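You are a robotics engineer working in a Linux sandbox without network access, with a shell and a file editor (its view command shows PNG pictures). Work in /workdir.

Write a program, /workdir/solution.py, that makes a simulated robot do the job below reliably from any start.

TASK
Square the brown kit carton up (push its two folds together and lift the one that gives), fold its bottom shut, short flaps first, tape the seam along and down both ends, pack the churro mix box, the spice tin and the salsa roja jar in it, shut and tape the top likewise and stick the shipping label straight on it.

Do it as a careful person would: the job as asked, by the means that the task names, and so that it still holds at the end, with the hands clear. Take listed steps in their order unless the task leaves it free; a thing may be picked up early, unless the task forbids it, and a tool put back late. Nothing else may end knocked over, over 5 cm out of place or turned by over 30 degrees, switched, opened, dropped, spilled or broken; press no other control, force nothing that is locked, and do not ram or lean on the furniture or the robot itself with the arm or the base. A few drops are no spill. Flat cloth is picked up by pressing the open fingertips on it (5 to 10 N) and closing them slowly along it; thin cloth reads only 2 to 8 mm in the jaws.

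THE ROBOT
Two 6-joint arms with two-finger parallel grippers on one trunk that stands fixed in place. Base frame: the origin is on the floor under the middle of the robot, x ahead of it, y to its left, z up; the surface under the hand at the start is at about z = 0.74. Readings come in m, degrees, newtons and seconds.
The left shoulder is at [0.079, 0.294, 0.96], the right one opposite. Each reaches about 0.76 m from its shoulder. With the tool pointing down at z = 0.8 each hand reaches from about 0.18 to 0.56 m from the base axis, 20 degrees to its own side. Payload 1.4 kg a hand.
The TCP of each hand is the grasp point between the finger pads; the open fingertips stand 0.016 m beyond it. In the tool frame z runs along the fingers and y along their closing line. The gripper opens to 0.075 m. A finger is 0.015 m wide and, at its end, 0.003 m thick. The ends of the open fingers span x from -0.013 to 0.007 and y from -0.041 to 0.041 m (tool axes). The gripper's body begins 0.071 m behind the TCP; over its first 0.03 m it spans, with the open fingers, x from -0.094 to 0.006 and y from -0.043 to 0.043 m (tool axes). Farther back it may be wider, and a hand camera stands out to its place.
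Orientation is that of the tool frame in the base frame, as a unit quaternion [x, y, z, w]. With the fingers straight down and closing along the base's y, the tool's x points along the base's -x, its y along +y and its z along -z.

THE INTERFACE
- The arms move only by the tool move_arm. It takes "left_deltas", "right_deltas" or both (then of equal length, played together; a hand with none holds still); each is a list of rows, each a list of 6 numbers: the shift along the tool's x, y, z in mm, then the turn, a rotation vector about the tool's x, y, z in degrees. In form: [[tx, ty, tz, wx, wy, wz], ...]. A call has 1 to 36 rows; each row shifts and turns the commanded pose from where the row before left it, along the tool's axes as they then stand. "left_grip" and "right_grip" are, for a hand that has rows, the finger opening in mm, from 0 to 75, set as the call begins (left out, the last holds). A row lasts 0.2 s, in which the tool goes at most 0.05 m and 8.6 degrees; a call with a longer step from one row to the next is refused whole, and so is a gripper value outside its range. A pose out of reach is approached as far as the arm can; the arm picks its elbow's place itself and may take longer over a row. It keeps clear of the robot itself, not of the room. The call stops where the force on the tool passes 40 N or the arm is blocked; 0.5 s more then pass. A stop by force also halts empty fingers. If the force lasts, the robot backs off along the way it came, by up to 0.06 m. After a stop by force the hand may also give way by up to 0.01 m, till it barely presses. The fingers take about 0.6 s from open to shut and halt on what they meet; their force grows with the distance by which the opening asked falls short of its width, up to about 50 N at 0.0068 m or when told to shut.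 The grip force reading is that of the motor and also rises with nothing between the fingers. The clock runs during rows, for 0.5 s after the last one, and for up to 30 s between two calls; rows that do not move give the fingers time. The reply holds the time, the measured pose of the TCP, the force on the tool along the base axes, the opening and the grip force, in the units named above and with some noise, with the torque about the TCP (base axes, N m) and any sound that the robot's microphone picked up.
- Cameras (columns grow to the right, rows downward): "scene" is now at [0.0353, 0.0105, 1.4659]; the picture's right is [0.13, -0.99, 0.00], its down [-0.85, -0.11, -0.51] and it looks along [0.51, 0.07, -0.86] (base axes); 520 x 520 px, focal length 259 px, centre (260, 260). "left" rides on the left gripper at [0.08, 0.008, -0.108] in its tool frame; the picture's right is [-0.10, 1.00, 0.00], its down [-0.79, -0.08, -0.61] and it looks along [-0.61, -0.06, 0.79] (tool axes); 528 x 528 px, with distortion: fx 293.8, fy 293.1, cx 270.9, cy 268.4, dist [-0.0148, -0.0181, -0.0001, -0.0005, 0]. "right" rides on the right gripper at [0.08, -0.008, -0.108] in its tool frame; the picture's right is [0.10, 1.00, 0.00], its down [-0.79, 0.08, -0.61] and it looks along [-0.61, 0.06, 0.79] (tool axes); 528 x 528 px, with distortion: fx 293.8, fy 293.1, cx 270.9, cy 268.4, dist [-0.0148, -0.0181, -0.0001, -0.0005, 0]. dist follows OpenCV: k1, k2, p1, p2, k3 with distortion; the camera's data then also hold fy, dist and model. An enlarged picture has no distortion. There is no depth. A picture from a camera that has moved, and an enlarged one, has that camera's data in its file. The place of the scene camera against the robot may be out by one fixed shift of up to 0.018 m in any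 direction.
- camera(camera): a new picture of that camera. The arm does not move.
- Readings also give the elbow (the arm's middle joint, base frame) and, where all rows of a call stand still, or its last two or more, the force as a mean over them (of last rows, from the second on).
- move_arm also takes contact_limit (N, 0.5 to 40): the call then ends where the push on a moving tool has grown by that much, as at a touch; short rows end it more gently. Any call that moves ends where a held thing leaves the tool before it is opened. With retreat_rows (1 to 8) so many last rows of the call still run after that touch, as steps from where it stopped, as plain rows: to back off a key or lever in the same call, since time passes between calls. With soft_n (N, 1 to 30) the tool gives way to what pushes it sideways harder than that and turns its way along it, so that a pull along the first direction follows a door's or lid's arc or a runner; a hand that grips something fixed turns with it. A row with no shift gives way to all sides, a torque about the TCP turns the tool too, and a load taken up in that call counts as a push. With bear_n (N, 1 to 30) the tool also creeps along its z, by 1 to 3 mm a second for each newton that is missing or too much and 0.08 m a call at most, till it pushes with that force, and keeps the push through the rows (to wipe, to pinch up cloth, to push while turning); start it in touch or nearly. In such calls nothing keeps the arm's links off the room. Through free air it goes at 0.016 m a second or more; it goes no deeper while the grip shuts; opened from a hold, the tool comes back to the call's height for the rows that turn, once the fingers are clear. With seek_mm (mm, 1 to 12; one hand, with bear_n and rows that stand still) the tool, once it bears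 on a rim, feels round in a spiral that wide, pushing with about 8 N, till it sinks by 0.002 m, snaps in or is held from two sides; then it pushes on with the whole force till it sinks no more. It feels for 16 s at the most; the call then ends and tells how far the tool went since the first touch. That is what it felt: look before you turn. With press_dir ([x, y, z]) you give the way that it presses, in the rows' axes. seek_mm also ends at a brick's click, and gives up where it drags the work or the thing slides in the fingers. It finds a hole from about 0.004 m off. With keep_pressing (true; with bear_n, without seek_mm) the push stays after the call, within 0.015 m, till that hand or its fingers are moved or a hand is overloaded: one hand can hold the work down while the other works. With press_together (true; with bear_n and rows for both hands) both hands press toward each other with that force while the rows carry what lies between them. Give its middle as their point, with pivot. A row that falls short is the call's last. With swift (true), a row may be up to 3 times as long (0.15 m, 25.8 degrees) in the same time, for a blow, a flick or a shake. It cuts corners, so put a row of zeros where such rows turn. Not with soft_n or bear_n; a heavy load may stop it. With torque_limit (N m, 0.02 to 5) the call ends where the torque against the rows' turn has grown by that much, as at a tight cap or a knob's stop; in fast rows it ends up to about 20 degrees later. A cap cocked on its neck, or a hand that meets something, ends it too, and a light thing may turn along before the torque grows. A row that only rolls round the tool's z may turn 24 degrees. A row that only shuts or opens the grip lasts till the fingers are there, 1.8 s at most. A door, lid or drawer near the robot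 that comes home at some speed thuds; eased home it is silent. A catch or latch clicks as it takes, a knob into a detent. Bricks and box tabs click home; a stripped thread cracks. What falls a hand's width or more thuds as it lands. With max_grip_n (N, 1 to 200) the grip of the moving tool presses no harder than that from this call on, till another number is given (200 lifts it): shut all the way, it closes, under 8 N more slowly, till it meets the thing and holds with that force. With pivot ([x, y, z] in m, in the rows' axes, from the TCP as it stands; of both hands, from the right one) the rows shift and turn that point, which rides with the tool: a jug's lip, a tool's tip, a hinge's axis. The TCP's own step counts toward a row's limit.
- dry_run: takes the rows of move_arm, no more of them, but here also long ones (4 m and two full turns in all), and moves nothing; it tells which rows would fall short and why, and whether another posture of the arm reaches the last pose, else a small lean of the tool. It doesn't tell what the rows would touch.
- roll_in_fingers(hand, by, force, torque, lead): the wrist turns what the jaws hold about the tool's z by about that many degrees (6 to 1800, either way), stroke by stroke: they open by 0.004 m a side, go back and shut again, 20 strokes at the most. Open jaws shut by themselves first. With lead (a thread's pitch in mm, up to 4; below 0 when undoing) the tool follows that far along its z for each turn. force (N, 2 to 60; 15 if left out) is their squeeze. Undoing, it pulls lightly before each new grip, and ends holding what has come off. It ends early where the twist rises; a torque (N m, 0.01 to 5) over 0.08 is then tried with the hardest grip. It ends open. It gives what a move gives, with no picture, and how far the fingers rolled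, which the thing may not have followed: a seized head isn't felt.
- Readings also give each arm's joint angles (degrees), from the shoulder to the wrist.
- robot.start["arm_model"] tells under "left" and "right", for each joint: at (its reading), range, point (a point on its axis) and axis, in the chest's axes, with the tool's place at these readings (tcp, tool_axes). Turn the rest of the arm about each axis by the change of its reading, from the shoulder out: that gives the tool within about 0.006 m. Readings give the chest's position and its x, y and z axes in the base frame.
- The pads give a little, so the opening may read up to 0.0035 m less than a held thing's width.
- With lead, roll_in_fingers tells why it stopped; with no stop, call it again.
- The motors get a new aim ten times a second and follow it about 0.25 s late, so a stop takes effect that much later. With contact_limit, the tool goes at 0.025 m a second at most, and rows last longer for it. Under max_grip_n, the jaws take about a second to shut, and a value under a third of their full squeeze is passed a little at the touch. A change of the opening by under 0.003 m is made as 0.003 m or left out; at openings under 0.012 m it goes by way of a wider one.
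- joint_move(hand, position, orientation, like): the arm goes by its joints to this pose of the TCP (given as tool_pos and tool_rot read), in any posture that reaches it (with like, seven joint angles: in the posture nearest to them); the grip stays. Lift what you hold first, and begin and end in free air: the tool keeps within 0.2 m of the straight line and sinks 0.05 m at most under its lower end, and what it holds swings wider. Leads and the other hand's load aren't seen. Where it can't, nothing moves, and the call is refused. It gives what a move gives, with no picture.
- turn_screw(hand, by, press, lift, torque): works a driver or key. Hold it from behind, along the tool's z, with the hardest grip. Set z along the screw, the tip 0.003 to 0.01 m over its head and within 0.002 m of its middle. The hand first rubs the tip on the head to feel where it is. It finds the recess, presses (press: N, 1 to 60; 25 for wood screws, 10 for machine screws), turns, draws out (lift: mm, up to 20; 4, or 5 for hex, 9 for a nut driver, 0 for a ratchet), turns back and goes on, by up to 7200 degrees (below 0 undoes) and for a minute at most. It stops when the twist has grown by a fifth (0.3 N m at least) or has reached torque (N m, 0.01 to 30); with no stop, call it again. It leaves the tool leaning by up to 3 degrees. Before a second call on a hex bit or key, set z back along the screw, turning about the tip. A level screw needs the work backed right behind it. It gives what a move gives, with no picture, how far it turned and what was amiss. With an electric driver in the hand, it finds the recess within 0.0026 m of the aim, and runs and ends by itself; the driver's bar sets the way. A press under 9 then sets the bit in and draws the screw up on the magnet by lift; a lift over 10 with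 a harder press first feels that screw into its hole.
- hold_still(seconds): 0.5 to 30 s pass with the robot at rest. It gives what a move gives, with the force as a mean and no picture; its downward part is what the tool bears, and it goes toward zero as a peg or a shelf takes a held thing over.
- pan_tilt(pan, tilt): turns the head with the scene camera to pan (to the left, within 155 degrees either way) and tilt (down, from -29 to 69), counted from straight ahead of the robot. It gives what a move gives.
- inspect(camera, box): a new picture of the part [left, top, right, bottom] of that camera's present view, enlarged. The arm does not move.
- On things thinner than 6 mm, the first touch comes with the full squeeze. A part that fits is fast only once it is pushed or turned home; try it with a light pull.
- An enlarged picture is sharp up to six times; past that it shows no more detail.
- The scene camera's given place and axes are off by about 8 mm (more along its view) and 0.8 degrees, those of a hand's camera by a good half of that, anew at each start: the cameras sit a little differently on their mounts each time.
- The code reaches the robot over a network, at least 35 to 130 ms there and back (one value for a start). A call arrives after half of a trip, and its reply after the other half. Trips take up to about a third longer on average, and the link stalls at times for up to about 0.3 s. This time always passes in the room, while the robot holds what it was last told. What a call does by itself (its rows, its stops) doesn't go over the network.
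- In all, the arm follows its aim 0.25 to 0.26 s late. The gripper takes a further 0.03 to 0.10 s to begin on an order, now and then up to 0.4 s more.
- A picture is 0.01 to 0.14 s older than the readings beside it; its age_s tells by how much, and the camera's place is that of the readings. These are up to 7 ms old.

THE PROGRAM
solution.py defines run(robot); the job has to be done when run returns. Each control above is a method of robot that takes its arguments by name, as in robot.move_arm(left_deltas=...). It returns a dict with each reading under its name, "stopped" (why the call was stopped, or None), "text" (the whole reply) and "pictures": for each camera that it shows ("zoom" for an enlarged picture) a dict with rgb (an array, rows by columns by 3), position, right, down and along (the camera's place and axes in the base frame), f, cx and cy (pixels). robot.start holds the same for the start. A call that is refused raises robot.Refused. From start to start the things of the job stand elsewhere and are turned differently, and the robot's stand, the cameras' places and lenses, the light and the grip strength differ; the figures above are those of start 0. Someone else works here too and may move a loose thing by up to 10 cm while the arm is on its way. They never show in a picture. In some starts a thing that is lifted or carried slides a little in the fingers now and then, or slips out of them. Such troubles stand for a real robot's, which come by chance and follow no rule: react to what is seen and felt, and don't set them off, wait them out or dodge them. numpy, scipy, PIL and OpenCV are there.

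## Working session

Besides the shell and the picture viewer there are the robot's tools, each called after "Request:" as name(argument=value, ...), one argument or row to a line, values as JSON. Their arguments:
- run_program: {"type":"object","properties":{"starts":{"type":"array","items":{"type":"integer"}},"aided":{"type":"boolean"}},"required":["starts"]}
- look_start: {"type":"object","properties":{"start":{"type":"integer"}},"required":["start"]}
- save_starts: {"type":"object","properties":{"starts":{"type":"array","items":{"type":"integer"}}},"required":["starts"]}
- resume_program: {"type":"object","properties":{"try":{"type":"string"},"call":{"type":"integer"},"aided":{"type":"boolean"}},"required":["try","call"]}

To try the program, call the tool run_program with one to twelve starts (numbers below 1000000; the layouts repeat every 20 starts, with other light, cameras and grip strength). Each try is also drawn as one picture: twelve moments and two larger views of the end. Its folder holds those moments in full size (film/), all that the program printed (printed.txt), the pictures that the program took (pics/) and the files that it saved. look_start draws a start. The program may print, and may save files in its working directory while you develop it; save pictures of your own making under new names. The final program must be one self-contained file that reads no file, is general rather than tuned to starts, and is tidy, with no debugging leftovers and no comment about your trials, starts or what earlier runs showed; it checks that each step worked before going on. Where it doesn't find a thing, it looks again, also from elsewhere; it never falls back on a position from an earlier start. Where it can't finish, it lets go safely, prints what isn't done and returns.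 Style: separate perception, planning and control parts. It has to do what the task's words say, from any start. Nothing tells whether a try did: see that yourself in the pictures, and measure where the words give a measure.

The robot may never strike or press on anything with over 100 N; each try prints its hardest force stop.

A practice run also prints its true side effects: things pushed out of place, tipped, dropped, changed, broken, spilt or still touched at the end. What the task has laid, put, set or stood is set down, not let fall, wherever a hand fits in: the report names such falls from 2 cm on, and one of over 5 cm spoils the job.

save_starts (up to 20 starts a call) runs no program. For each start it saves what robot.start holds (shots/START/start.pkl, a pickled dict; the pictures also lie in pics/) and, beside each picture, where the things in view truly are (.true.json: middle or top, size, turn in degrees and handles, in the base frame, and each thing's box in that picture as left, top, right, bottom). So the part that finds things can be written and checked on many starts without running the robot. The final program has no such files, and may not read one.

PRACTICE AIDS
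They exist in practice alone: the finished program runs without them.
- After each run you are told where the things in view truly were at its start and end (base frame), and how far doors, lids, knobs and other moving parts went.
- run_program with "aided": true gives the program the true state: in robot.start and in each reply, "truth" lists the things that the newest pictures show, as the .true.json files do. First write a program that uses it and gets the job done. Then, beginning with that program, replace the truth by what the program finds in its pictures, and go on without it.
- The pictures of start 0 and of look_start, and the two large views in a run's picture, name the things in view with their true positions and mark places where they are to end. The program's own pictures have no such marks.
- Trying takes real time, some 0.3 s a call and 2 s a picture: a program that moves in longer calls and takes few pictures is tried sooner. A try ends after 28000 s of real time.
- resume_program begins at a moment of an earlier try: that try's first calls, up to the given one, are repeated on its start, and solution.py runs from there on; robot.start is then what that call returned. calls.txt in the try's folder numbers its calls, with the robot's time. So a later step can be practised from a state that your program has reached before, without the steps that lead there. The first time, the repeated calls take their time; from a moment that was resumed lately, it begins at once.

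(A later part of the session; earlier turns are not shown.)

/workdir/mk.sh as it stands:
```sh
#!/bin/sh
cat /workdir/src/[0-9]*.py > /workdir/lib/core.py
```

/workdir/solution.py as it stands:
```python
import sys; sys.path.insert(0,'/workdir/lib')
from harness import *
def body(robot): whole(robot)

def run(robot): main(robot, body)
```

```bash
cd /workdir; sed -n 330,620p src/80_job.py
```

```text
    def fold_short_flaps(self):
        def score(place):
            carton, solids = self.carton.but(place=place), self.room.without("carton")
            return min([plan_overbending(carton, solids)[1]] + [plan_creasing(carton, wall, solids)[1] for wall in uncreased])

        while not self.creased:
            uncreased = [wall for wall, angle in zip(SHORT, self.carton.short) if angle < 15]
            if self.carton.short.min() > 80 and score(self.carton.place) <= -9:
                return
            if score(self.carton.place) < -.3:
                self.shift(max(self.places.folding, key=score))
            if uncreased:
                self.crease(uncreased[0])
            else:
                self.overbend_short_flaps()
                self.creased = True

    def shut_long_flaps(self):
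        """Folds the far long flap and pins it, then folds the near one; the left hand stays on both."""
        rig, across = self.rig, self.carton.lid[:3, 1]
        grip, poses, pushes, spreading = planned(*plan_long_flaps(self.carton, self.room.without("carton")), "shut the long flaps")
        *far, above = poses[RIGHT]
        if self.carton.long[1] > 15:
            grip = shifted(grip, .045 * Z)
        rig.travel({LEFT: shifted(grip, .055 * Z), RIGHT: above}, {LEFT: GRIPPING_GAP, RIGHT: 0})
        self.expect_carton()
        rig.stroke({LEFT: [grip]})
        origin = rig.lag(LEFT)
        rig.grip({LEFT: .001}, max_grip_n=200)
        gripped = rig.widths[LEFT] > .0015
        self.fold(RIGHT, far, pushes[RIGHT], Aim(grip, -4 * Z) if gripped else None)
        pin = Aim(rig.aims[RIGHT].T, -PINNING * Z)
        rig.stroke({LEFT: [grip], RIGHT: [pin]})
        drift = gripped * (origin - rig.lag(LEFT)) @ across * across
        self.note_carton(self.carton.but(place=self.carton.place + drift))
        if not gripped:
            place = self.carton.place
            self.see_carton()
            drift = (self.carton.place - place) * [1, 1, 0]
            rig.travel({LEFT: shifted(grip, drift)})
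        *near, above = [shifted(T, drift) for T in poses[LEFT]]
        rig.grip({LEFT: .03})
        rig.stroke({LEFT: [shifted(grip, .055 * Z + drift)]}, speed=.15)
        rig.stroke({LEFT: [shifted(above, .03 * Z), above]}, speed=.2, turning=40, openings={LEFT: 0})
        drift = drift + self.fold(LEFT, near, pushes[LEFT], pin)
        spreading = [Aim(shifted(T, drift), -force * Z) for T, force in zip(spreading, SPREADING)]
        rig.stroke({LEFT: spreading[:2], RIGHT: [pin]})
        rig.stroke({LEFT: spreading[2:]}, openings={LEFT: HOLDING_GAP})
        rig.lift_off(RIGHT)
        if abs(rig.lag(LEFT)[2]) > .012 or abs(rig.lag(LEFT) @ across) > .022:
            raise Failure("the long flaps do not lie flat")
        self.note_carton(self.carton.but(short=90, long=90))

    def take_gun(self):
        for _ in range(3):
            self.stage_gun()
            try:
                if self.take(RIGHT, GUN, TAPING_GRASP):
                    return
            except Stopped:
                if self.rig.loads[RIGHT]:
                    raise
                self.rig.stroke({RIGHT: [backed(self.rig.tool(RIGHT), APPROACH)]}, openings={RIGHT: OPEN}, max_grip_n=200)
                self.find(GUN)
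        raise Failure("the tape gun could not be picked up")

    def measure_for_taping(self):
        """Measures the carton with the camera of the hand that is to guide the gun."""
        seen = self.see_carton()
        carton, fit = self.sight_carton(self.carton, hand=RIGHT)
        if fit > SURE:
            self.note_carton(carton)
        elif not seen:
            raise Failure("the carton is not to be seen")

    def lay(self, roller, part):
        """Rolls one part of the tape on; a part that was done before makes no sound."""
        roller.roll(TAPE_WAY[part], part < self.taped)
        self.taped = max(self.taped, part + 1)
        self.note_carton(roller.carton)

    def tape(self):
        """Runs one strip up the right wall, along the seam and down the left wall, and cuts it."""
        rig, roller = self.rig, Roller(self.rig, self.carton)
        if self.taped < 2:
            roller.come(*TAPE_WAY[0][0])
            roller.land(*TAPE_WAY[0][0])
            self.lay(roller, 0)
            roller.glide(TAPE_WAY[0][-1], (-END - BEND, 110, .01), (-END - BEND / 2, 106, .014), (*TAPE_WAY[1][0], .012))
            roller.land(*TAPE_WAY[1][0])
            self.lay(roller, 1)
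            self.lift_left()
        else:
            roller.come(*TAPE_WAY[2][0])
            roller.land(*TAPE_WAY[2][0])
        self.lay(roller, 2)
        roller.glide(TAPE_WAY[2][-1], (END, LAST_WALL, .012), (END + BEND / 2, LAST_WALL, .02), (END + BEND, LAST_WALL, .022))
        hold = planned(*plan_taping(self.carton, self.room.without("carton")), "hold the carton against the roller")
        rig.travel({LEFT: shifted(hold, .03 * Z)}, {LEFT: 0})
        rig.stroke({LEFT: [hold, Aim(hold, -HOLDING * Z)]})
        roller.glide((END + BEND, LAST_WALL, .03), (BRINK, LAST_WALL, .025), (BRINK, LAST_WALL, .006))
        roller.land(*TAPE_WAY[3][0])
        self.lay(roller, 3)
        roller.glide(TAPE_WAY[3][-1], (TAIL + .01, LAST_WALL, .008))
        self.lift_left()
        roller.glide(*CUTTING)

    def lift_left(self):
        self.rig.lift_off(LEFT)
        self.rest(LEFT)

    def seal(self):
        """Folds the upper end shut, short flaps first, and tapes it."""
        if self.taped < len(TAPE_WAY):
            self.stage_gun()
            self.fold_short_flaps()
            if self.carton.off(self.places.taping) > .035 or tapability(self.carton, self.room.without("carton")) < 0:
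                self.shift(self.places.taping, .012)
            if self.taped < 2:
                self.shut_long_flaps()
            self.measure_for_taping()
            self.take_gun()
            self.tape()
            self.put(RIGHT, self.poses[GUN])
        self.see_carton(self.carton.but(long=SPRUNG))
        self.taped = 0
        if self.carton.long.min() < 80:
            raise Failure("the tape does not hold the flaps")
        self.creased = False

    # ---- packing and labelling ----

    def pick_for_packing(self, name, beside):
        """Picks one of the goods up with a grasp that leaves room in the carton, after laying it handier if need be."""
        grips, rooms = plan_packing_grasps(self.carton, name, beside)

        def handier():
            goals = free_places(name, self.poses[name][:2, 3], self.table, self.room.without(name, "table"), Swept(cartons=[self.carton]))
            goals = goals[np.argsort(effort(goals, self.poses[name]) - 4 * goals[:, 1, 3])[:600]]
            picks = packing_picks(name, goals, grips, rooms, self.room.without(name)).max((1, 2))
            return goals[picks > -9], effort(goals[picks > -9], self.poses[name]) - picks[picks > -9]

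        for _ in range(4):
            scores = packing_picks(name, self.poses[name][None], grips, rooms, self.room.without(name))[0]
            side, k = np.unravel_index(scores.argmax(), scores.shape)
            if scores.max() <= -9:
                self.carry(name, handier)
            elif self.take(LEFT, name, symmetries(name)[side] @ grips[k]):
                self.rig.loads[LEFT].T = self.rig.loads[LEFT].T @ symmetries(name)[side]
                return grips[k]
        raise Failure(f"the {name} could not be picked up")

    def pack(self, name):
        """Sets one of the goods down on the carton's floor."""
        rig = self.rig
        if name in self.packed:
            return
        if self.carton.off(self.places.packing) > .05 or roominess(self.carton) < roominess(self.carton.but(place=self.places.packing)) - .002:
            self.shift(self.places.packing, .012)
        self.rest(RIGHT)
        beside = [s for other, T in self.packed.items() for s in thing_solids(other, self.carton.ground @ T)]
        grip = self.pick_for_packing(name, beside)
        self.see_carton()
        way = plan_packing_way(self.carton, name, grip, beside)
        rig.travel({LEFT: way[-1]})
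        self.expect_carton()
        for level, legs in ((5, way[5:4:-1]), (2, way[4:1:-1]), (0, way[1::-1])):
            rig.stroke({LEFT: legs}, speed=.09)
            if level == 2:
                rig.settle(LEFT)
            if rig.lag(LEFT)[2] < -.018:
                rig.stroke({LEFT: way[level + 1:]})
                raise Failure(f"the {name} does not go down into the carton")
        if not rig.holds(LEFT):
            raise Failure(f"the {name} has slipped out of the fingers")
        self.packed[name] = resting_in(name, inv(self.carton.ground) @ rig.tool(LEFT) @ rig.loads[LEFT].T)
        rig.loads[LEFT] = None
        rig.grip({LEFT: gripped_width(name) + .012}, max_grip_n=200)
        rig.stroke({LEFT: way[1:]}, speed=.15)

    def label_on_feeder(self):
        return self.confirm(LABEL, [self.rig.view("scene", apply(self.poses[LABEL], CORNERS * .11))], self.poses[LABEL])

    def label_on_carton(self):
        """The label's place on the carton's top, if it is there."""
        lid = self.carton.lid @ pose(BOARD * Z)
        for hand in (None, RIGHT):
            view = self.look_from(hand, lid[:3, 3]) if hand else self.rig.view("scene", apply(lid, CORNERS * [.16, .12, .02]))
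            place, fit = fit_thing([view], LABEL, self.carton.place - [0, 0, 90], (.05, .05, 15), lid[2, 3] - SHAPES[LABEL][1])
            if fit > LIKELY:
                return place_of(inv(self.carton.ground) @ planar(*place, TABLE))

    def lay_label(self):
        """Takes the label by its overhang, lays it along the seam and presses it on."""
        rig = self.rig

        def plan(carton):
            return plan_label(self.poses[LABEL], carton, self.room.without(LABEL, "carton"))

        if plan(self.carton)[1] < .35:
            self.shift(max(self.places.labelling, key=lambda place: plan(self.carton.but(place=place))[1]))
        self.rest(*HANDS)
        if not self.label_on_feeder():
            self.find(LABEL)
        pinch, held, spot, laying, taps = planned(*plan(self.carton), "stick the label on")
        pinch = self.poses[LABEL] @ pinch
        rig.travel({LEFT: backed(pinch, .045)}, {LEFT: PINCH_GAP})
        rig.settle(LEFT)
        rig.stroke({LEFT: [pinch]}, speed=.08)
        rig.grip({LEFT: 0}, wait=.6)
        del self.room.solids[LABEL]
        rig.stroke({LEFT: [shifted(pinch, .015 * Z), shifted(pinch, .07 * Z)]}, speed=.06)
        rig.loads[LEFT] = Load(LABEL, held)
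        rig.travel({LEFT: laying[0]})
        if self.label_on_feeder():
            rig.loads[LEFT] = None
            raise Failure("the fingers missed the label")
        self.expect_carton()
        rig.stroke({LEFT: laying[1:]}, speed=.05)
        rig.loads[LEFT], self.labelled = None, True
        rig.travel({RIGHT: shifted(taps[0], .03 * Z)}, {RIGHT: .04})
        rig.stroke({RIGHT: [taps[0], Aim(taps[0], -TAPPING * Z)]}, speed=.08)
        rig.grip({LEFT: .008})
        away = shifted(laying[-1], -.03 * spot[:3, 1])
        rig.stroke({LEFT: [away, shifted(away, .04 * Z)]}, speed=.05)
        self.rest(LEFT)
        for width in (.056, .016):
            rig.stroke({RIGHT: [rig.aims[RIGHT].T, shifted(rig.aims[RIGHT].T, .012 * Z)]})
            rig.grip({RIGHT: width})
            rig.stroke({RIGHT: [aim for T in taps for aim in (shifted(T, .01 * Z), T, Aim(T, -TAPPING * Z), Aim(T, -TAPPING * Z), T, shifted(T, .01 * Z))]})
            taps = taps[::-1]
        rig.stroke({RIGHT: [shifted(taps[0], .05 * Z)]})

    def stick_label(self):
        if not self.labelled:
            self.lay_label()
        self.rest(*HANDS)
        self.see_carton()
        place = self.label_on_carton()
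        if place is None:
            raise Failure("the label is not to be seen on the carton")
        if abs(wrap(place[2] + 90, 180)) > 10:
            print("The label has come to lie askew.")

    # ---- the whole job ----

    def other_states(self):
        """What else the carton may look like after a step that went amiss."""
        carton = self.carton
        if carton.stance == LYING and carton.loose:
            return [carton.but(corner=corner) for corner in (FLAT, 25, 45, 65, 90)] + [Carton(carton.place, ON_FLAPS)]
        if carton.stance == LYING:
            return [Carton(carton.place, ON_BOTTOM), Carton(carton.place, ON_FLAPS, short=90, long=90)]
        states = [carton.but(long=SPRUNG if carton.long.min() > 80 else 90)] * bool(self.taped)
        if carton.loose:
            return states + [Carton(carton.place, corner=corner) for corner in (60, 90) if carton.short.max() < 20]
        return states + [Carton(carton.place, short=90, long=90)] * (not self.packed)

    def recover(self):
        if self.creased and self.taped < 2:
            self.note_carton(self.carton.but(long=np.minimum(self.carton.long, SPRUNG)))
        self.let_go()
        if self.places:
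            self.see_carton(*self.other_states())
            if self.carton.long.min() < 80:
                self.taped = min(self.taped, 1)
        for name in sorted(self.lost):
            self.find(name)

    def attempt(self, step, *arguments):
        """Does a step, with a fresh look and a new beginning where it fails."""
        for left in (3, 2, 1, 0):
            try:
                if left < 3:
                    self.recover()
                return step(*arguments)
            except Failure:
                if not left:
                    raise

    def steps(self):
        return [("finding the things", self.survey), ("squaring the carton", self.square_up),
                ("standing it bottom up", self.stand_up), ("shutting and taping its bottom", self.seal),
                ("turning it over", self.turn_over), *((f"packing the {name}", self.pack, name) for name in GOODS),
                ("shutting and taping its top", self.seal), ("sticking the label on", self.stick_label),
                ("putting the tape gun back", self.return_gun)]
```

```bash
cd /workdir; cat src/35_find.py; sed -n 1,140p src/30_vision.py
```

```text
# ======================================================================================
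# Perception: finding the things
# ======================================================================================

COLOURS = {BOX: "teal", TIN: "warm lump", JAR: "warm lump", GUN: "warm", LABEL: "white"}
TELLTALES = {BOX: ("teal", .06), TIN: ("orange", .055), JAR: ("red", .04), GUN: ("orange", .1), LABEL: ("white", .08)}


def thing_faces(name, place, rise=0.):
    return apply(resting(name, *place), SHAPES[name][0]) + rise * Z


def flat_carton_faces(place):
    return Carton(place, corner=FLAT).faces()


def fit_thing(views, name, guess, spread, rise=0.):
    """The place (x, y, yaw) of a thing near a guess, and how well it fits, from 0 to 1; it may lie higher than at first."""
    colour = COLOURS[name]
    place, covered = search_place(all_over(views, thing_faces(name, (0, 0, 0), rise)), colour, guess, spread)
    place, share, count = fit_edges(views, lambda v: thing_faces(name, v, rise), colour, place, (.01, .01, 10), (.008, .004))
    return place, share * min(1, count / 12) * ramp(covered, .5, .8)


def find_thing(views, name, allowed):
    """Looks for a thing wherever allowed(x, y) holds."""
    telltale, size = TELLTALES[name]
    plan = colour_map(views, telltale, SHAPES[name][1]) * allowed(GRID[..., 0], GRID[..., 1])
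    best = None, 0
    for x, y in peaks(plan, size, 3):
        if name == GUN:
            guesses = [((x, y, 0) - rot(Z, yaw) @ ROLL + yaw * Z, (.03, .03, 15)) for yaw in range(-180, 180, 20)]
            handle = all_over(views, thing_faces(GUN, (0, 0, 0))[:6])
            guess, spread = guesses[coverage(handle, "red", np.array([g for g, _ in guesses])).argmax()]
        else:
            guess, spread = (x, y, -90), (.02, .02, 0 if name == JAR else 90)
        best = max(best, fit_thing(views, name, guess, spread), key=lambda found: found[1])
    return best


def find_hub(view, gun):
    """How far the hub of the gun with about this pose lies off, across the line of sight, and how well it fits."""
    disc = apply(gun, drum(HUB_RADIUS, 0, HUB, 24)[24:])
    across = frame(apply(gun, HUB) - view.T[:3, 3], X)[:, :2].T
    rings = apply(gun, [HUB + share * HUB_RADIUS * heading(a) for share in (.5, .85, 1.25) for a in range(0, 360, 15)])
    shifts = np.array(list(itertools.product(np.arange(-.036, .037, .003), repeat=2)))
    paint, clear = view.look("red", rings + (shifts @ across)[:, None])
    start = shifts[((2 * paint - 1) * clear * np.repeat([1, 1, -1], 24)).sum(1).argmax()]
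    middle = apply(gun, HUB)
    values, share, count = fit_edges([view], lambda v: middle + (disc - middle) * v[2] + v[:2] @ across, "red",
                                     [*start, 1], (.01, .01, .01), (.006, .004))
    return values[:2], across, share * min(1, count / 12)


def play(carton):
    """The angles of the carton that may differ from what is believed, and by about how much."""
    if carton.corner == FLAT:
        return {}
    if carton.stance == LYING or carton.long.min() > 45:
        return dict(corner=7 if carton.loose else 1.5)
    return dict(corner=4 if carton.loose else 1.5, short=10 if carton.short.min() > 15 else 2, long=2)


def fit_carton(views, guess, spread):
    """The carton near a guess and how well it fits."""
    free = play(guess)
    sizes = [np.size(getattr(guess, name)) for name in free]

    def model(values):
        parts = np.split(values[3:], np.cumsum(sizes)[:-1])
        return guess.but(place=values[:3], **{name: part.squeeze()[()] for name, part in zip(free, parts)})

    values = np.concatenate([guess.place] + [np.ravel(getattr(guess, name)) for name in free])
    stages = [((.012, .03, .06), spread)] if spread[0] > .03 else []
    for depths, spread in stages + [((.004, .01, .02), np.minimum(spread, (.025, .025, 10)))]:
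        probes = [around_outline(view, model(values).faces(), values[:3], depths) for view in views]
        values[:3], covered = search_place(probes, "card", values[:3], spread, 4, 300)
    values, share, count = fit_edges(views, lambda v: model(v).faces(), "card", values,
                                     np.r_[.01, .01, 4, np.repeat(list(free.values()), sizes)], (.009, .006, .004))
    return guess.but(place=values[:3], corner=model(values).corner), share * min(1, count / 60) * ramp(covered, .55, .7)


def find_flat_carton(views):
    plan = colour_map(views, "card", TABLE + .01) * (GRID[..., 1] < .2)
    fits = [fit_carton(views, Carton((x, y + .075, -90), corner=FLAT), (.08, .08, 50)) for x, y in peaks(plan, .25, 2)]
    return max(fits, key=lambda found: found[1], default=(None, 0))


def find_table(views):
    """The table top's front, left and right edge."""
    wood = colour_map(views, "wood", TABLE) > .5
    rows, columns = np.flatnonzero(wood.sum(1) > .3 / GRID_STEP), np.flatnonzero(wood.sum(0) > .15 / GRID_STEP)
    if not len(rows) or not len(columns):
        raise Failure("the table is not to be seen")
    return GRID[rows[0], 0, 0], GRID[0, columns[-1], 1], GRID[0, columns[0], 1]


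def find_leaflet(views, behind):
    """The place of the foot of the leaflet that leans behind the given point; x runs along the foot."""
    xs, half = np.linspace(-1, 1, 25), LEAFLET_SIZE[0] / 2
    sheet = [(x * (half - .005), h * sin(LEAFLET_LEAN), TABLE + h * cos(LEAFLET_LEAN)) for x in xs for h in (.006, .015, .03)]
    table = [(x * half, -d, TABLE) for x in xs for d in (.006, .018)]
    table += [(side * (half + d), y, TABLE) for side in (-1, 1) for d in (.01, .025, .04) for y in (0, .01, .02)]
    wanted = np.arange(len(sheet) + len(table)) < len(sheet)
    probes = [(view, np.array(sheet + table), wanted) for view in views]
    return search_place(probes, "white", (behind[0] + .3, behind[1], -90), (.17, .25, 30), 6, 1500)


def on_table(table):
    front, left, right = table
    return lambda x, y: (x > front - .02) & (x < front + .55) & (y > right) & (y < left + .02)


def whereabouts(name, carton, table):
    """Where a thing is looked for at first: the tape gun right of the carton, the rest left of it."""
    front, left, right = table
    return on_table((front, carton[1], right) if name == GUN else (front, left, carton[1] - .1))


# ======================================================================================
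# Perception: pictures, colours and model fitting
# ======================================================================================

def ramp(value, zero, one):
    return np.clip((value - zero) / (one - zero), 0, 1)


def sample(image, uv):
    """Picture values at points (..., 2), interpolated."""
    flat = (uv.reshape(-1, 2) - .5).astype(np.float32)
    flat = np.concatenate([flat, np.zeros((-len(flat) % 256, 2), np.float32)]).reshape(-1, 256, 2)
    values = cv2.remap(image, flat, None, cv2.INTER_LINEAR)
    return values.reshape((-1,) + image.shape[2:])[:uv.size // 2].reshape(uv.shape[:-1] + image.shape[2:])


def closed(paint):
    """Paints over print and other fine marks."""
    return cv2.morphologyEx(paint, cv2.MORPH_CLOSE, cv2.getStructuringElement(cv2.MORPH_ELLIPSE, (11, 11)))


def rounded(paint):
    """Fills the holes and bays that glare leaves in each patch."""
    filled = np.zeros(paint.shape, np.uint8)
    for outline in cv2.findContours((paint > .5).astype(np.uint8), cv2.RETR_EXTERNAL, cv2.CHAIN_APPROX_SIMPLE)[0]:
        cv2.fillConvexPoly(filled, cv2.convexHull(outline), 1)
    return np.maximum(paint, cv2.erode(filled, np.ones((3, 3), np.uint8)))


def grown(paint, faint):
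    """Adds the faint patches that touch a painted one."""
    labels = cv2.connectedComponents((np.maximum(paint, faint) > .5).astype(np.uint8))[1]
    return np.maximum(paint, faint * np.isin(labels, labels[paint > .9]))


def picture_pose(picture):
    return pose(picture["position"], frame(picture["along"], np.array(picture["right"])))


class View:
    """A picture with its camera's pose, its colour channels and the parts that the robot hides."""

    def __init__(self, camera, picture, T):
        self.camera, self.T, self.rgb = camera, T, picture["rgb"]
        self.K = np.array([[picture["f"], 0, picture["cx"]], [0, picture.get("fy", picture["f"]), picture["cy"]],
                           [0, 0, 1.]])
        self.dist = np.array(picture.get("dist", np.zeros(5)), float)
        log = np.log(cv2.GaussianBlur(self.rgb.astype(np.float32), (0, 0), .8) + 4)
        self.light, self.green, self.blue = log[..., 1], log[..., 1] - log[..., 0], log[..., 2] - log[..., 1]
        self.clear = np.ones(self.light.shape, np.float32)
        self.paints = {}

    def project(self, points):
        p = (points - self.T[:3, 3]) @ self.T[:3, :3]
        n = p[..., :2] / np.maximum(p[..., 2:], 1e-3)
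        r = np.minimum((n * n).sum(-1, keepdims=True), 2.2)
        return n * (1 + self.dist[0] * r + self.dist[1] * r * r) * np.diag(self.K)[:2] + self.K[:2, 2]

    def rays(self, uv):
        n = cv2.undistortPoints(np.array(uv, float).reshape(-1, 1, 2), self.K, self.dist).reshape(-1, 2)
        return np.c_[n, np.ones(len(n))] @ self.T[:3, :3].T

    def distance(self, points):
        return np.linalg.norm(points - self.T[:3, 3], axis=-1)

    def hide(self, middles, radii):
        """Marks what lies behind these balls as unseen."""
        depth = (middles - self.T[:3, 3]) @ self.T[:3, 2]
        for uv, d, r in zip(self.project(middles), depth, radii):
            if d > r + .01 and np.abs(uv).max() < 3000:
                cv2.circle(self.clear, tuple(int(c) for c in uv), int(self.K[0, 0] * (r + .004) / d) + 3, 0, -1)

    def paint(self, colour):
        """How far each pixel has the named colour, from 0 to 1."""
        if colour not in self.paints:
            self.paints[colour] = self.mix(colour).astype(np.float32)
        return self.paints[colour]

    def mix(self, colour):
        green, blue = self.green, self.blue
        if colour == "brown":
            return ramp(green, -.08, -.16) * ramp(green, -.6, -.5) * ramp(blue, -.14, -.22) * ramp(blue, -.75, -.6)
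        if colour == "wood":
            return self.paint("brown") * ramp(green, -.17, -.23)
        if colour == "orange":
            return ramp(green, -.45, -.65) * ramp(blue, -.6, -.9)
        if colour == "red":
            return ramp(green, -.55, -.85) * ramp(blue, -.75, -.5)
        if colour == "warm":
            return closed(np.maximum(ramp(green, -.43, -.7), ramp(blue, -.54, -.8)))
        if colour == "warm lump":
            return rounded(grown(self.paint("warm"), closed(ramp(green, -.39, -.47))))
        if colour == "teal":
            return rounded(closed(ramp(green, -.1, .3)))
        brown = self.paint("brown") * self.clear
        level = np.median(self.light[brown > .9]) if (brown > .9).any() else 4.5
        if colour == "white":
            raw = ramp(self.light - level, -.3, .7) * ramp(green + blue, -.6, -.4)
            return cv2.morphologyEx(raw, cv2.MORPH_CLOSE, np.ones((9, 9)))
        hue = cv2.GaussianBlur(self.hue(), (0, 0), 1.5)
        wood = np.percentile(hue[brown > .9], 25) if (brown > .9).any() else 0
        return brown * ramp(hue - wood, .02, .06)

    def hue(self):
        return self.green - .7 * self.blue

    def look(self, colour, points):
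        """The paint at these points and whether they are seen."""
        uv = self.project(points)
        return sample(self.paint(colour), uv), sample(self.clear, uv)

    def channels(self, colour):
        """The channels in which the edges of a thing of this colour show, scaled alike."""
        if colour != "card":
            return self.paint(colour)[..., None].repeat(2, -1) * 1.5
        if "edges" not in self.paints:
            self.paints["edges"] = np.dstack([self.light / .25, self.hue() / .09, self.blue / .2])
        return self.paints["edges"]


def nearest_hits(origin, targets, faces):
    """How far along each ray (1 is its target) the first rectangle is met."""
    corner, u, v = faces[:, 0], faces[:, 1] - faces[:, 0], faces[:, 3] - faces[:, 0]
    normal, d = np.cross(u, v), targets - origin
    t = ((corner - origin) * normal).sum(-1) / (d @ normal.T + 1e-15)
    p = origin + t[..., None] * d[:, None] - corner
    a, b = (p * u).sum(-1) / (u * u).sum(-1), (p * v).sum(-1) / (v * v).sum(-1)
    return np.where((np.abs(a - .5) <= .5) & (np.abs(b - .5) <= .5) & (t > 0), t, np.inf).min(1)


def surface_points(faces):
    """Points all over the faces, out to just short of their edges."""
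    spacing = np.sqrt(np.linalg.norm(np.cross(faces[:, 1] - faces[:, 0], faces[:, 3] - faces[:, 0]), axis=1).sum() / 100)
    points = []
    for corner, b, _, d in faces:
        u, v = (np.linspace(.002, n - .002, 2 + int(n / spacing))[:, None] * unit(side)
                for side in (b - corner, d - corner) for n in [np.linalg.norm(side)])
        points.append((corner + u[:, None] + v).reshape(-1, 3))
```

```bash
cd /workdir; cat tt; cat dev/full.py | head -150; cat runs/055_start2/log.txt | tail -30
```

```text
#!/bin/sh
# ./tt RUN START FROM TO : trace lines
awk -v a=$3 -v b=$4 '$1>=a && $1<=b' runs/$1_start$2/trace.txt | sed 's/stopped in row/ROW/; s/; the commanded.*//; s/shut_long_flaps/slf/; s/overbend_short_flaps/over/; s/fold_short_flaps/fsf/; s/\/stroke//' | cut -d' ' -f1,3- | cut -c1-${W:-165}
def body(robot): whole(robot)
[360 613s]  see whole/recover 0.60 on its sh [427 -146 -89] c87 [90 90 50 40] err [-9 -2 0] c87 [53 91 16 94]
[363 622s]  see shut_long_flaps/expect_carton 0.52 on its sh [427 -145 -89] c88 [90 90 50 40] err [-9 -1 0] c87 [53 91 16 94]
[371 630s]  see seal/shut_long_flaps 0.15 on its sh [427 -145 -89] c87 [90 90 50 40] err [-9 -1 0] c87 [90 91 16 94]
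[373 634s]  see seal/shut_long_flaps 0.47 on its sh [427 -146 -89] c87 [90 90 50 40] err [-9 -2 -0] c87 [90 91 16 94]
[391 654s] FAIL whole/seal/shut_long_flaps/fold a long flap does not give
[396 661s]  see whole/recover 0.53 on its sh [430 -145 -90] c88 [90 90 50 40] err [-8 -2 1] c87 [53 91 16 94]
[399 669s]  see shut_long_flaps/expect_carton 0.50 on its sh [429 -144 -90] c86 [90 90 50 40] err [-9 -1 1] c87 [53 91 16 94]
[407 678s]  see seal/shut_long_flaps 0.53 on its sh [430 -146 -90] c86 [90 90 50 40] err [-8 -2 1] c87 [90 91 14 94]
[425 696s] FAIL whole/seal/shut_long_flaps/fold a long flap does not give
[431 704s]  see whole/recover 0.51 on its sh [431 -146 -91] c87 [90 90 50 40] err [-9 -2 1] c87 [53 91 16 94]
[434 713s]  see shut_long_flaps/expect_carton 0.50 on its sh [432 -145 -92] c86 [90 90 50 40] err [-9 -1 0] c87 [53 91 16 94]
[442 722s]  see seal/shut_long_flaps 0.32 on its sh [434 -143 -91] c87 [90 90 50 40] err [-9 0 0] c87 [90 91 16 94]
[444 726s]  see seal/shut_long_flaps 0.35 on its sh [433 -144 -92] c87 [90 90 50 40] err [-10 -1 -1] c87 [90 91 16 94]
[447 730s]  see seal/shut_long_flaps 0.62 on its sh [435 -146 -91] c88 [90 90 50 40] err [-8 -4 -0] c87 [90 91 16 94]
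[465 750s] FAIL whole/seal/shut_long_flaps/fold a long flap does not give
Traceback (most recent call last):
  File "/workdir/lib/core.py", line 2912, in seal
    self.shut_long_flaps()
    ~~~~~~~~~~~~~~~~~~~~^^
  File "/workdir/lib/core.py", line 2837, in shut_long_flaps
    drift = drift + self.fold(LEFT, near, pushes[LEFT], pin)
                    ~~~~~~~~~^^^^^^^^^^^^^^^^^^^^^^^^^^^^^^^
  File "/workdir/lib/core.py", line 2752, in fold
    raise Failure("a long flap does not give")
core.Failure: a long flap does not give
[473 761s]  confirm tape  True [385 -688 28] [4 1 1]
[482 771s]  confirm tape  True [439 -629 12] [0 -1 1]
[484 774s] look [-0.019 -0.646 -0.763] 0.4313583658956833
[488 782s] look [ 0.326  0.643 -0.693] 0.5188595081121155
[492 788s] end
```

```bash
cd /workdir; ls runs/ | tail -15; ls runs/055_start2 | head -80; cat dev/harness.py 2>/dev/null | head -150; ls dev lib
```

```text
052_start1
053_start1
054_start7
055_start0
055_start11
055_start12
055_start14
055_start15
055_start17
055_start18
055_start19
055_start2
055_start3
055_start4
055_start7
calls.txt
ck_0.pkl
ck_1.pkl
ck_2.pkl
ck_3.pkl
ck_4.pkl
ck_5.pkl
ck_6.pkl
ck_7.pkl
film
film.png
log.txt
pics
printed.txt
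snap_214.png
snap_487l.png
snap_490r.png
snap_492.png
solution.py
trace.txt
view_004.pkl
view_005.pkl
view_006.pkl
view_008.pkl
view_009.pkl
view_011.pkl
view_012.pkl
view_014.pkl
view_015.pkl
view_017.pkl
view_018.pkl
view_020.pkl
view_021.pkl
view_024.pkl
view_033.pkl
view_035.pkl
view_044.pkl
view_046.pkl
view_055.pkl
view_058.pkl
view_061.pkl
view_064.pkl
view_072.pkl
view_076.pkl
view_082.pkl
view_086.pkl
view_095.pkl
view_098.pkl
view_105.pkl
view_107.pkl
view_114.pkl
view_117.pkl
view_126.pkl
view_130.pkl
view_136.pkl
view_139.pkl
view_164.pkl
view_167.pkl
view_169.pkl
view_174.pkl
view_212.pkl
view_213.pkl
view_214.pkl
view_217.pkl
view_221.pkl
view_225.pkl
view_231.pkl
view_233.pkl
view_239.pkl
view_243.pkl
view_247.pkl
view_249.pkl
view_258.pkl
view_262.pkl
view_264.pkl
view_273.pkl
view_277.pkl
view_279.pkl
view_288.pkl
view_295.pkl
dev:
ba.py
ba2.py
ba3.py
c1.py
c2.py
c3.py
c4.py
c5.py
e1.py
e2.py
e3.py
e4.py
e5.py
e6.py
e7.py
e8.py
full.py
k0.py
k1.py
lay.py
lay2.py
layouts.pkl
leaf.pkl
m1.py
m10.py
m2.py
m3.py
m5.py
m6.py
m7.py
m8.py
m9.py
p1.py
p2.py
p3.py
p4.py
p5.py
p6.py
p7.py
pin.py
pins.pkl
s1.py
t1.py
t2.py
t3.py
t4.py
tape.py
v1.py
v2.py
vb.py
vc.py
vg.py
vp.py
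vt.py
vw.py
x1.py
x2.py
x3.py
x4.py
x5.py
x5b.py
x6.py
x7.py
x8.py
y1.py
y2.py
y3.py
y4.py
z1.py
z2.py
z3.py
z4.py

lib:
__pycache__
cam.py
core.py
dv.py
gun.py
harness.py
kin.py
mock.py
mot.py
plan_view.py
rooms.py
sv.py
```

```bash
cd /workdir; cat lib/harness.py; cat build.sh; cat dev/y4.py; grep -n "FAIL" runs/055_start2/log.txt runs/055_start19/log.txt runs/055_start11/log.txt; ./tt 055 2 325 356
```

```text
"""dev harness: logging, checkpoints for resume"""
import os,re,sys,time,pickle,contextlib,traceback,glob
import numpy as np, cv2
from core import *
np.set_printoptions(precision=3,suppress=True,linewidth=200)
class Spy:
    def __init__(s,robot,n=0): s.r=robot;s.start=robot.start;s.Refused=robot.Refused;s.n=n;s.truth={};s.clock=0;s.see(robot.start)
    seen={}
    def odd(s,l):
        k=re.sub(r'[-\d.]+','',l)[:40];s.seen[k]=s.seen.get(k,0)+1
        if s.seen[k]<=2 or 'heard' in l: print(f'[{s.n}]  text:',l[:150])
    def see(s,rep):
        s.clock=rep.get('clock',s.clock)
        t=rep.get('truth') or []
        if isinstance(t,dict): t=t.get('things',[])
        for x in t: s.truth[x['name']]=x
    def __getattr__(s,name):
        f=getattr(s.r,name)
        def call(**k):
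            try: rep=f(**k)
            finally: s.n+=1
            s.see(rep)
            if rep.get('stopped'): print('  !stopped',name,rep['stopped'])
            if name=='dry_run' and 'other arm' in rep['text']: print(f'[{s.n}]  crowded',[f.name for f in traceback.extract_stack()][-5:-3],re.findall(r'row \d+: [^;)]*',rep['text'])[:1])
            elif name in('move_arm','joint_move','hold_still'):
                for l in rep['text'].splitlines():
                    if 'heard' in l and 'rip' not in l or not re.match(r'\s*(left|right|clock|chest|head|heard|pic|scene|truth|stopped|time|$)',l,re.I): s.odd(l)
            return rep
        return call
SPY=None;DRY=False
def start_no():
    m=re.search(r'start(\d+)',os.getcwd());return int(m.group(1)) if m else -1
def say(*a): print(f'[{SPY.n} {SPY.clock:.0f}s]',*a)
def save(job,tag):
    r=job.rig.robot;job.rig.robot=None
    pickle.dump((job,SPY.n,SPY.truth),open(f'ck_{tag}.pkl','wb'));job.rig.robot=r
def load(path):
    job,SPY.n,SPY.truth=pickle.load(open(path,'rb'));job.rig.robot=SPY
    if not hasattr(job.rig,'routes'): job.rig.routes={h:[] for h in HANDS}
    if not hasattr(job,'taped'): job.taped=0;job.labelled=False;job.rig.shares=dict.fromkeys(HANDS,1.)
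    if DRY:
        m=SPY.r;m.job=job;Bench.belief=lambda b:b.carton and b.carton.faces();rig=job.rig;m.T={h:rig.tool(h) for h in HANDS};m.th.update(job.poses);m.w=dict(rig.widths)
        for h,l in rig.loads.items(): m.held[h]=l and (l.name,l.T)
        rig.calibration=Calibration();rig.commanded=dict(m.T);rig.read(m.reply());rig.scene=m.start['pictures']['scene']
    elif 'left_tool_pos' in SPY.start: job.rig.read(SPY.start)
    return job
def snap(job,p,r=.2,tag=''):
    v=job.rig.view('scene',CORNERS*r*[1,1,.5]+p);cv2.imwrite(f'snap_{SPY.n:03d}{tag}.png',v.rgb[...,::-1]);return v
def tr(name,*keys):
    t=SPY.truth.get(name)
    return t and [t.get(k) for k in keys or ('centre','yaw','tilt')]
def flaps(end):
    return [SPY.truth.get(f'brown kit carton {w} {end} flap',{}).get('now') for w in WALLS]
def corner():
    for k,t in SPY.truth.items():
        if 'left wall' in k: return t['now']
        if 'back wall' in k: return 180-t['now']
def main(robot,body):
    global SPY
    SPY=Spy(robot)
    with open('log.txt','w',buffering=1) as f, contextlib.redirect_stdout(f):
        try: body(SPY)
        except Exception: traceback.print_exc(limit=-4,file=f)
        say('end')
TRACE=None
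def n0(v): return '['+' '.join('%.0f'%x if x is not None else '-' for x in v)+']'
def trace(job):
    """logs every move to trace.txt"""
    global TRACE,JOB
    JOB=job;keep_views()
    TRACE=open('trace.txt','a',buffering=1);send=Rig.send
    def logged(rig,commands,*a,**k):
        names=[f.name for f in traceback.extract_stack()[:-1] if f.name not in('send','logged','main','run','<module>')][-3:]
        try: send(rig,commands,*a,**k)
        finally:
            G=job.carton.ground[:3,:3] if job.carton else np.eye(3);t=''
            for h in [h for h in HANDS if h in commands or rig.aims[h].force.any()]:
                A=rig.aims[h];t+=f" {h[0].upper()}{'' if rig.shares[h]==1 else '*%.2f'%rig.shares[h]} lag{n0((apply(rig.tool(h),A.at)-apply(A.T,A.at))@G*1e3)} F{n0(np.array(rig.reply[h+'_contact_force'])@G)} w{rig.widths[h]*1e3:.0f}"
            c=tr('brown kit carton');end='top' if job.carton and job.carton.stance==ON_BOTTOM else 'bottom'
            snd=' '.join(re.findall(r'[^.\n]*(?:heard|ound:|microphone)[^.\n]*',rig.reply['text']))
            if c: t+=f" | {n0(np.array(c[0])*1e3)} {c[1]:.0f} {c[2]} c{corner() or 0:.0f} {n0(flaps(end))}"
            print(f"{SPY.n} {SPY.clock:.0f}s {'/'.join(names)}{t} {snd} {rig.reply['stopped'] or ''}",file=TRACE)
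            if 'lay_label' in names and LEFT in commands and not DRY and 'shift' not in names and 'rest' not in names:
                print('   label',tr('shipping label','centre','yaw','tilt'),'tip',n0(apply(rig.tool(LEFT),fingertip())*1e3),file=TRACE)
                rig.view(LEFT);rig.view('scene',apply(rig.tool(LEFT),CORNERS*.1))
    Rig.send=logged
def hsnap(job,hand,tag='h'): cv2.imwrite(f'snap_{SPY.n+1:03d}{tag}.png',job.rig.view(hand).rgb[...,::-1])
def true_carton(job):
    t=tr('brown kit carton')
    if not t: return job.carton
    c=job.carton;yaw=c.place[2]+wrap(t[1]-c.place[2],180);p=np.array(t[0])[:2]
    n=heading(yaw+90)[:2];p=p+.077*n*np.sign((c.place[:2]-p)@n);return c.but(place=(p[0],p[1],yaw))
def true_gun(job):
    """corrects the load pose by the truth (gun not flat)"""
    rig=job.rig;g=SPY.truth['red tape gun'];T=rig.tool(RIGHT)@rig.loads[RIGHT].T;h,c=apply(inv(T),[g['handles'][0],g['centre']])
    a=unit([.094,.017,0]);b=unit(c-h);ax=np.cross(a,b);D=pose(h,turn(np.degrees(ax)));say('gun error',n0(h*1e3),n0(np.degrees(ax)));rig.loads[RIGHT].T=rig.loads[RIGHT].T@D
def look_at(hand,target,facing,solids,other,dist=(.45,.65)):
    r=np.random.default_rng(0);S=unit(r.normal(0,1,(20000,3)));S=S[(S@facing<-.25)&(S[:,2]<-.1)&(S[:,0]<.35)]
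    P=np.array([placed(frame(s,unit(r.normal(0,1,3)))@frame(unit([-.7,0,.79]),X).T,EYE,target-r.uniform(*dist)*s) for s in S]);m=merit(hand,P[:,None],hand_balls(OPEN),solids,.03);P,S=P[m>.5],S[m>.5]
    d=apart(arm_balls(hand,inverse(hand,P)[0],hand_balls(OPEN)),other);k=np.argmax(np.minimum(d,.05)*20-.5*np.abs(S@facing+.65));say('look',S[k],d[k]);return P[k]
def hzoom(job,hand,p,r):
    rig=job.rig
    if not hasattr(rig,'hv') or hand not in rig.hv: rig.hv={hand:rig.view(hand)}
    v=rig.hv[hand];v.readings=dict(rig.readings);v.T=rig.calibration.camera_pose(v);uv=v.project(np.array([p]))[0];d=np.linalg.norm(p-v.T[:3,3]);k=int(293*r/d);uv=np.clip(uv,k,527-k)
    pic=rig.robot.inspect(camera=hand,box=[int(uv[0]-k),int(uv[1]-k),int(uv[0]+k),int(uv[1]+k)])['pictures']['zoom'];cv2.imwrite(f'snap_{SPY.n:03d}h.png',pic['rgb'][...,::-1])
def watch(job):
    """logs the roller's steps"""
    for name in ('bear','sight'):
        def wrapd(r,*a,f=getattr(Roller,name),name=name,**k):
            out=f(r,*a,**k);rig=r.rig;c=r.carton;G=rig.tool(RIGHT)@rig.loads[RIGHT].T;g=SPY.truth.get('red tape gun');t=''
            if g:
                tc=true_carton(job);h,m=np.array(g['handles'][0]),np.array(g['centre']);d=m-apply(G,[.094,.017,0]);t=n0(apply(inv(tc.lid),apply(G,ROLLER)+d+(d-(h-G[:3,3]))*1.4)*1e3)+' box'+n0((tc.place-c.place)*[1e3,1e3,1])
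            say(name,n0(np.multiply(a,[1e3,1,1][:len(a)])),'%.0f'%(1e3*(out or 0)),'RIP'*rig.heard('rip'),'at',n0(apply(inv(c.lid),apply(G,ROLLER)+r.error(G))*1e3),'true',t,'F',n0(rig.exerted(RIGHT)@c.lid[:3,:3]),'e',n0(r.error(G)@c.lid[:3,:3]*1e3));return out
        setattr(Roller,name,wrapd)
def ends(job):
    rig=job.rig;c=job.carton
    for h in HANDS:
        rig.travel({h:look_at(h,apply(c.lid,[-END*SIDE[h],0,-.02]),-SIDE[h]*c.lid[:3,0],job.room.without(),rig.body(OTHER[h]),(.25,.4))},{h:OPEN});hsnap(job,h,h[0]);job.rest(h)
    snap(job,c.lid[:3,3])

def keep_views():
    """saves each view with its pose and the truth, for offline vision work"""
    view=Rig.view
    def logged(rig,*a,**k):
        v=view(rig,*a,**k)
        if not DRY: pickle.dump((dict(camera=v.camera,T=v.T,K=v.K,dist=v.dist,mount=v.mount,readings=v.readings,clear=v.clear.astype(bool),png=cv2.imencode('.png',v.rgb)[1]),SPY.truth,
            [f.name for f in traceback.extract_stack()[:-1]][-4:],JOB and (JOB.carton,JOB.poses)),open(f'view_{SPY.n:03d}.pkl','wb'))
        return v
    Rig.view=logged
JOB=None
def get_view(path):
    d,truth,names,state=pickle.load(open(path,'rb'));K=d['K']
    v=View(d['camera'],dict(rgb=cv2.imdecode(d['png'],1),f=K[0,0],fy=K[1,1],cx=K[0,2],cy=K[1,2],dist=d['dist']),d['T'])
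    v.clear=d['clear'].astype(np.float32);v.mount=d['mount'];v.readings=d['readings'];v.truth=truth;v.names=names;v.state=state;return v

TN={BOX:BOX,TIN:TIN,JAR:JAR,GUN:'red tape gun',LABEL:'shipping label'}
def true_place(job):
    """true place of the carton in the program's convention, and its tilt"""
    t=tr('brown kit carton')
    if not t: return None
    if t[0][2]<.76: return np.array([*t[0][:2],t[1]])
    if job.carton.stance==LYING: return np.array([*t[0][:2],job.carton.place[2]+wrap(t[1]-job.carton.place[2],180)])
    return true_carton(job).place
def spy_on(job):
    """logs failures, sightings and picks"""
    def wrap_(cls,name,after):
        f=getattr(cls,name)
        def g(s,*a,**k):
            out=f(s,*a,**k);after(s,out,*a);return out
        setattr(cls,name,g)
    def sighted(b,out,*a):
        c,fit=out;t=true_place(b);who=[f.name for f in traceback.extract_stack()[:-2] if f.name not in('g','attempt','see_carton','main','body','run','<module>','h')][-2:]
        say(' see','/'.join(who),'%.2f'%fit,c.stance[:9],n0(c.place*[1e3,1e3,1]),'c%.0f'%c.corner,n0([*c.short,*c.long]),'err',t is not None and n0((c.place-t)*[1e3,1e3,1]),'c%.0f'%(corner() or 0),n0(flaps('top' if c.stance==ON_BOTTOM else 'bottom')))
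    def confirmed(b,out,name,*a):
        t=SPY.truth.get(TN[name]);p=place_of(b.poses[name]) if name in b.poses else np.zeros(3)
        say(' confirm',name[:5],out,n0(p*[1e3,1e3,1]),t and n0([*((p[:2]-(t['handles'][0] if name==GUN else t['centre'])[:2])*1e3),wrap(p[2]-t['yaw'],180)*(name!=JAR)]))
    wrap_(Job,'label_on_carton',lambda b,o:say(' label at',o is not None and n0(o*[1e3,1e3,1]),tr('shipping label','centre','yaw','tilt')));wrap_(Bench,'sight_carton',sighted);wrap_(Bench,'confirm',confirmed);wrap_(Bench,'find',lambda b,o,n,*a:confirmed(b,'found',n))
    init=Failure.__init__
    def failed(e,*a):
        init(e,*a);who=[f.name for f in traceback.extract_stack()[:-1] if f.name not in('g','attempt','main','body','run','<module>','send','logged')][-4:]
        if who[-1]!='find_route': say('FAIL','/'.join(who),str(a[0])[:110])
    Failure.__init__=failed
def whole(robot,resume=None,first=0,last=99):
    Bench.belief=lambda b:b.carton and b.carton.faces()
    b=load(resume) if resume else Job(robot)
    trace(b);watch(b);spy_on(b)
    if DRY: robot.r.job=b
    try:
        for k,step in list(enumerate(b.steps()))[first:last]:
            b.attempt(*step[1:]);say('DONE',k,step[0]);save(b,str(k))
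            if k in(3,8,9) and not DRY: snap(b,b.carton.lid[:3,3],.16)
    except Failure: traceback.print_exc(limit=-3,file=sys.stdout)
    if last==99:
        b.let_go()
        if GUN in b.homes: b.return_gun()
        b.let_go()
        if b.carton.stance==ON_BOTTOM and not DRY: ends(b)
    return b
#!/bin/sh
/workdir/mk.sh
( echo "import sys; sys.path.insert(0,'/workdir/lib')"; echo "from harness import *"; cat $1; echo; echo "def run(robot): main(robot, body)" ) > /workdir/solution.py
def body(robot):
    b=load('/workdir/runs/035_start16/ck_1.pkl')
    b.places=Places(b.carton.but(corner=FLAT),b.table,b.fixtures(),b.room.solids[GUN]);say(b.places.squaring,b.places.turning,b.places.upright(b.carton,b.fixtures())[1])
    save(b,'x');whole(robot,'ck_x.pkl',2,11)
runs/055_start2/log.txt:82:[355 606s] FAIL whole/seal/shut_long_flaps/fold a long flap does not give
runs/055_start2/log.txt:87:[391 654s] FAIL whole/seal/shut_long_flaps/fold a long flap does not give
runs/055_start2/log.txt:91:[425 696s] FAIL whole/seal/shut_long_flaps/fold a long flap does not give
runs/055_start2/log.txt:97:[465 750s] FAIL whole/seal/shut_long_flaps/fold a long flap does not give
runs/055_start19/log.txt:82:[346 620s] FAIL whole/seal/shut_long_flaps/fold a long flap does not give
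runs/055_start19/log.txt:86:[380 664s] FAIL whole/seal/shut_long_flaps/fold a long flap does not give
runs/055_start19/log.txt:90:[414 706s] FAIL whole/seal/shut_long_flaps/fold a long flap does not give
runs/055_start19/log.txt:95:[450 755s] FAIL whole/seal/shut_long_flaps/fold a long flap does not give
runs/055_start11/log.txt:34:[168 300s] FAIL _run_code/whole/seal/shut_long_flaps the long flaps do not lie flat
runs/055_start11/log.txt:43:[216 371s] FAIL _run_code/whole/seal/shut_long_flaps the long flaps do not lie flat
runs/055_start11/log.txt:52:[259 438s] FAIL _run_code/whole/seal/shut_long_flaps the long flaps do not lie flat
runs/055_start11/log.txt:61:[301 504s] FAIL _run_code/whole/seal/shut_long_flaps the long flaps do not lie flat
325 shift/lead R lag[-1 -0 -2] F[-0 -1 -2] w70 | [506 -134 792] -85 90 c87 [-0 85 -1 94]  
327 slf/travel/grip L lag[0 1 3] F[1 -1 0] w60 R lag[-1 -0 -2] F[-1 1 -0] w0 | [506 -134 792] -85 90 c87 [-0 85 -1 94]  
328 seal/slf/travel L lag[-4 1 1] F[-5 -4 -1] w60 R lag[-0 0 1] F[-0 -2 0] w0 | [506 -134 792] -85 90 c87 [-0 85 -1 94]  
330 seal/slf L lag[-0 1 3] F[-2 -2 0] w60 | [506 -134 792] -85 90 c87 [-0 85 -1 94]  
331 seal/slf/grip L lag[-0 1 1] F[0 -0 -0] w3 | [506 -134 792] -85 90 c87 [-0 85 -0 94]  
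332 slf/fold L lag[-0 1 -0] F[-2 -2 4] w3 R lag[-1 3 1] F[0 6 -0] w0 | [506 -134 792] -85 90 c87 [1 85 -0 94]  
333 slf/fold L lag[-1 4 0] F[-5 -7 2] w3 R lag[-1 -8 -11] F[1 6 3] w0 | [506 -134 792] -86 90 c87 [32 85 0 94]  
334 slf/fold L lag[-2 4 0] F[-1 -5 3] w3 R lag[0 -1 -8] F[-1 9 1] w0 | [506 -135 792] -86 90 c87 [41 85 0 94]  
335 slf/fold L lag[-2 4 0] F[-0 -3 3] w3 R lag[2 3 -2] F[-1 7 1] w0 | [506 -135 792] -86 90 c87 [52 85 0 94]  
336 slf/fold L lag[-1 4 0] F[-1 -3 5] w3 R lag[2 -2 -1] F[-1 -2 3] w0 | [506 -135 792] -86 90 c87 [67 87 0 94]  
337 slf/fold L lag[-1 3 0] F[3 1 4] w3 R lag[3 -16 -10] F[-0 -4 3] w0 | [506 -135 792] -86 90 c87 [88 90 0 94]  
338 seal/slf L lag[1 0 1] F[-1 -1 -0] w3 R lag[6 -16 -14] F[-2 -2 16] w0 | [506 -135 792] -86 90 c87 [90 91 -0 94]  
339 seal/slf/grip L lag[-0 0 0] F[1 -0 1] w30 R lag[6 -16 -14] F[-0 -2 17] w0 | [506 -135 792] -86 90 c87 [90 91 -0 94]  
340 seal/slf L lag[-1 1 -3] F[-6 -4 -3] w30 R lag[6 -16 -14] F[0 -2 15] w0 | [506 -135 792] -86 90 c87 [90 91 -0 94]  
341 seal/slf L lag[-0 1 2] F[2 1 1] w0 R lag[6 -16 -14] F[-2 -1 16] w0 | [506 -135 792] -86 90 c87 [90 91 -0 94]  
342 slf/fold L lag[-0 0 3] F[-2 -2 1] w0 R lag[6 -16 -14] F[-1 -3 16] w0 | [506 -135 792] -86 90 c87 [90 91 -0 94]  
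343 slf/fold L lag[-6 4 -7] F[-4 -8 2] w0 R lag[4 -19 -15] F[0 2 17] w0 | [506 -135 792] -86 90 c87 [90 91 17 94]  
344 slf/fold L lag[-6 1 -6] F[-4 -8 2] w0 R lag[4 -19 -15] F[-0 -1 16] w0 | [506 -135 792] -86 90 c87 [90 91 30 94]  
345 slf/fold L lag[-6 -18 7] F[-8 -13 7] w0 R lag[5 -18 -15] F[-2 3 17] w0 | [506 -135 792] -86 90 c87 [90 91 30 94]  
346 slf/fold L lag[-6 -17 7] F[-1 -7 13] w0 R lag[4 -19 -15] F[-0 6 16] w0 | [506 -135 792] -86 90 c87 [90 91 30 94]  
347 slf/fold L lag[-4 -4 5] F[-3 -7 14] w0 R lag[8 -14 -16] F[1 7 16] w0 | [512 -143 792] -89 90 c87 [90 91 32 94]  
348 slf/fold L lag[-3 -21 19] F[-10 -12 19] w0 R lag[8 -14 -16] F[2 6 16] w0 | [512 -143 792] -89 90 c87 [90 91 32 94]  
349 slf/fold L lag[-3 -20 19] F[-5 -8 21] w0 R lag[8 -14 -16] F[1 6 17] w0 | [512 -143 792] -89 90 c87 [90 91 32 94]  
350 slf/fold L lag[-4 -20 19] F[-9 -12 19] w0 R lag[8 -14 -16] F[2 5 16] w0 | [512 -143 792] -89 90 c87 [90 91 32 94]  
351 slf/fold L lag[-4 -20 19] F[-8 -11 20] w0 R lag[8 -14 -16] F[3 6 16] w0 | [512 -143 792] -89 90 c87 [90 91 32 94]  
352 slf/fold L lag[-4 -20 19] F[-8 -13 18] w0 R lag[8 -14 -16] F[1 6 17] w0 | [513 -143 792] -89 90 c87 [90 91 32 94]  
353 slf/fold L lag[-4 -20 19] F[-8 -12 18] w0 R lag[8 -14 -16] F[2 5 16] w0 | [513 -143 792] -89 90 c87 [90 91 32 94]  
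354 slf/fold L lag[-4 -20 19] F[-9 -12 19] w0 R lag[8 -14 -16] F[2 5 18] w0 | [513 -143 792] -89 90 c87 [90 91 32 94]  
355 slf/fold L lag[-4 -20 19] F[-9 -12 18] w0 R lag[8 -14 -16] F[2 6 16] w0 | [513 -143 792] -89 90 c87 [90 91 32 94]  
356 let_go/back_off L lag[2 -5 7] F[4 4 3] w0 R lag[-2 4 5] F[2 5 1] w0 | [513 -143 792] -89 90 c87 [89 91 30 94]  
```

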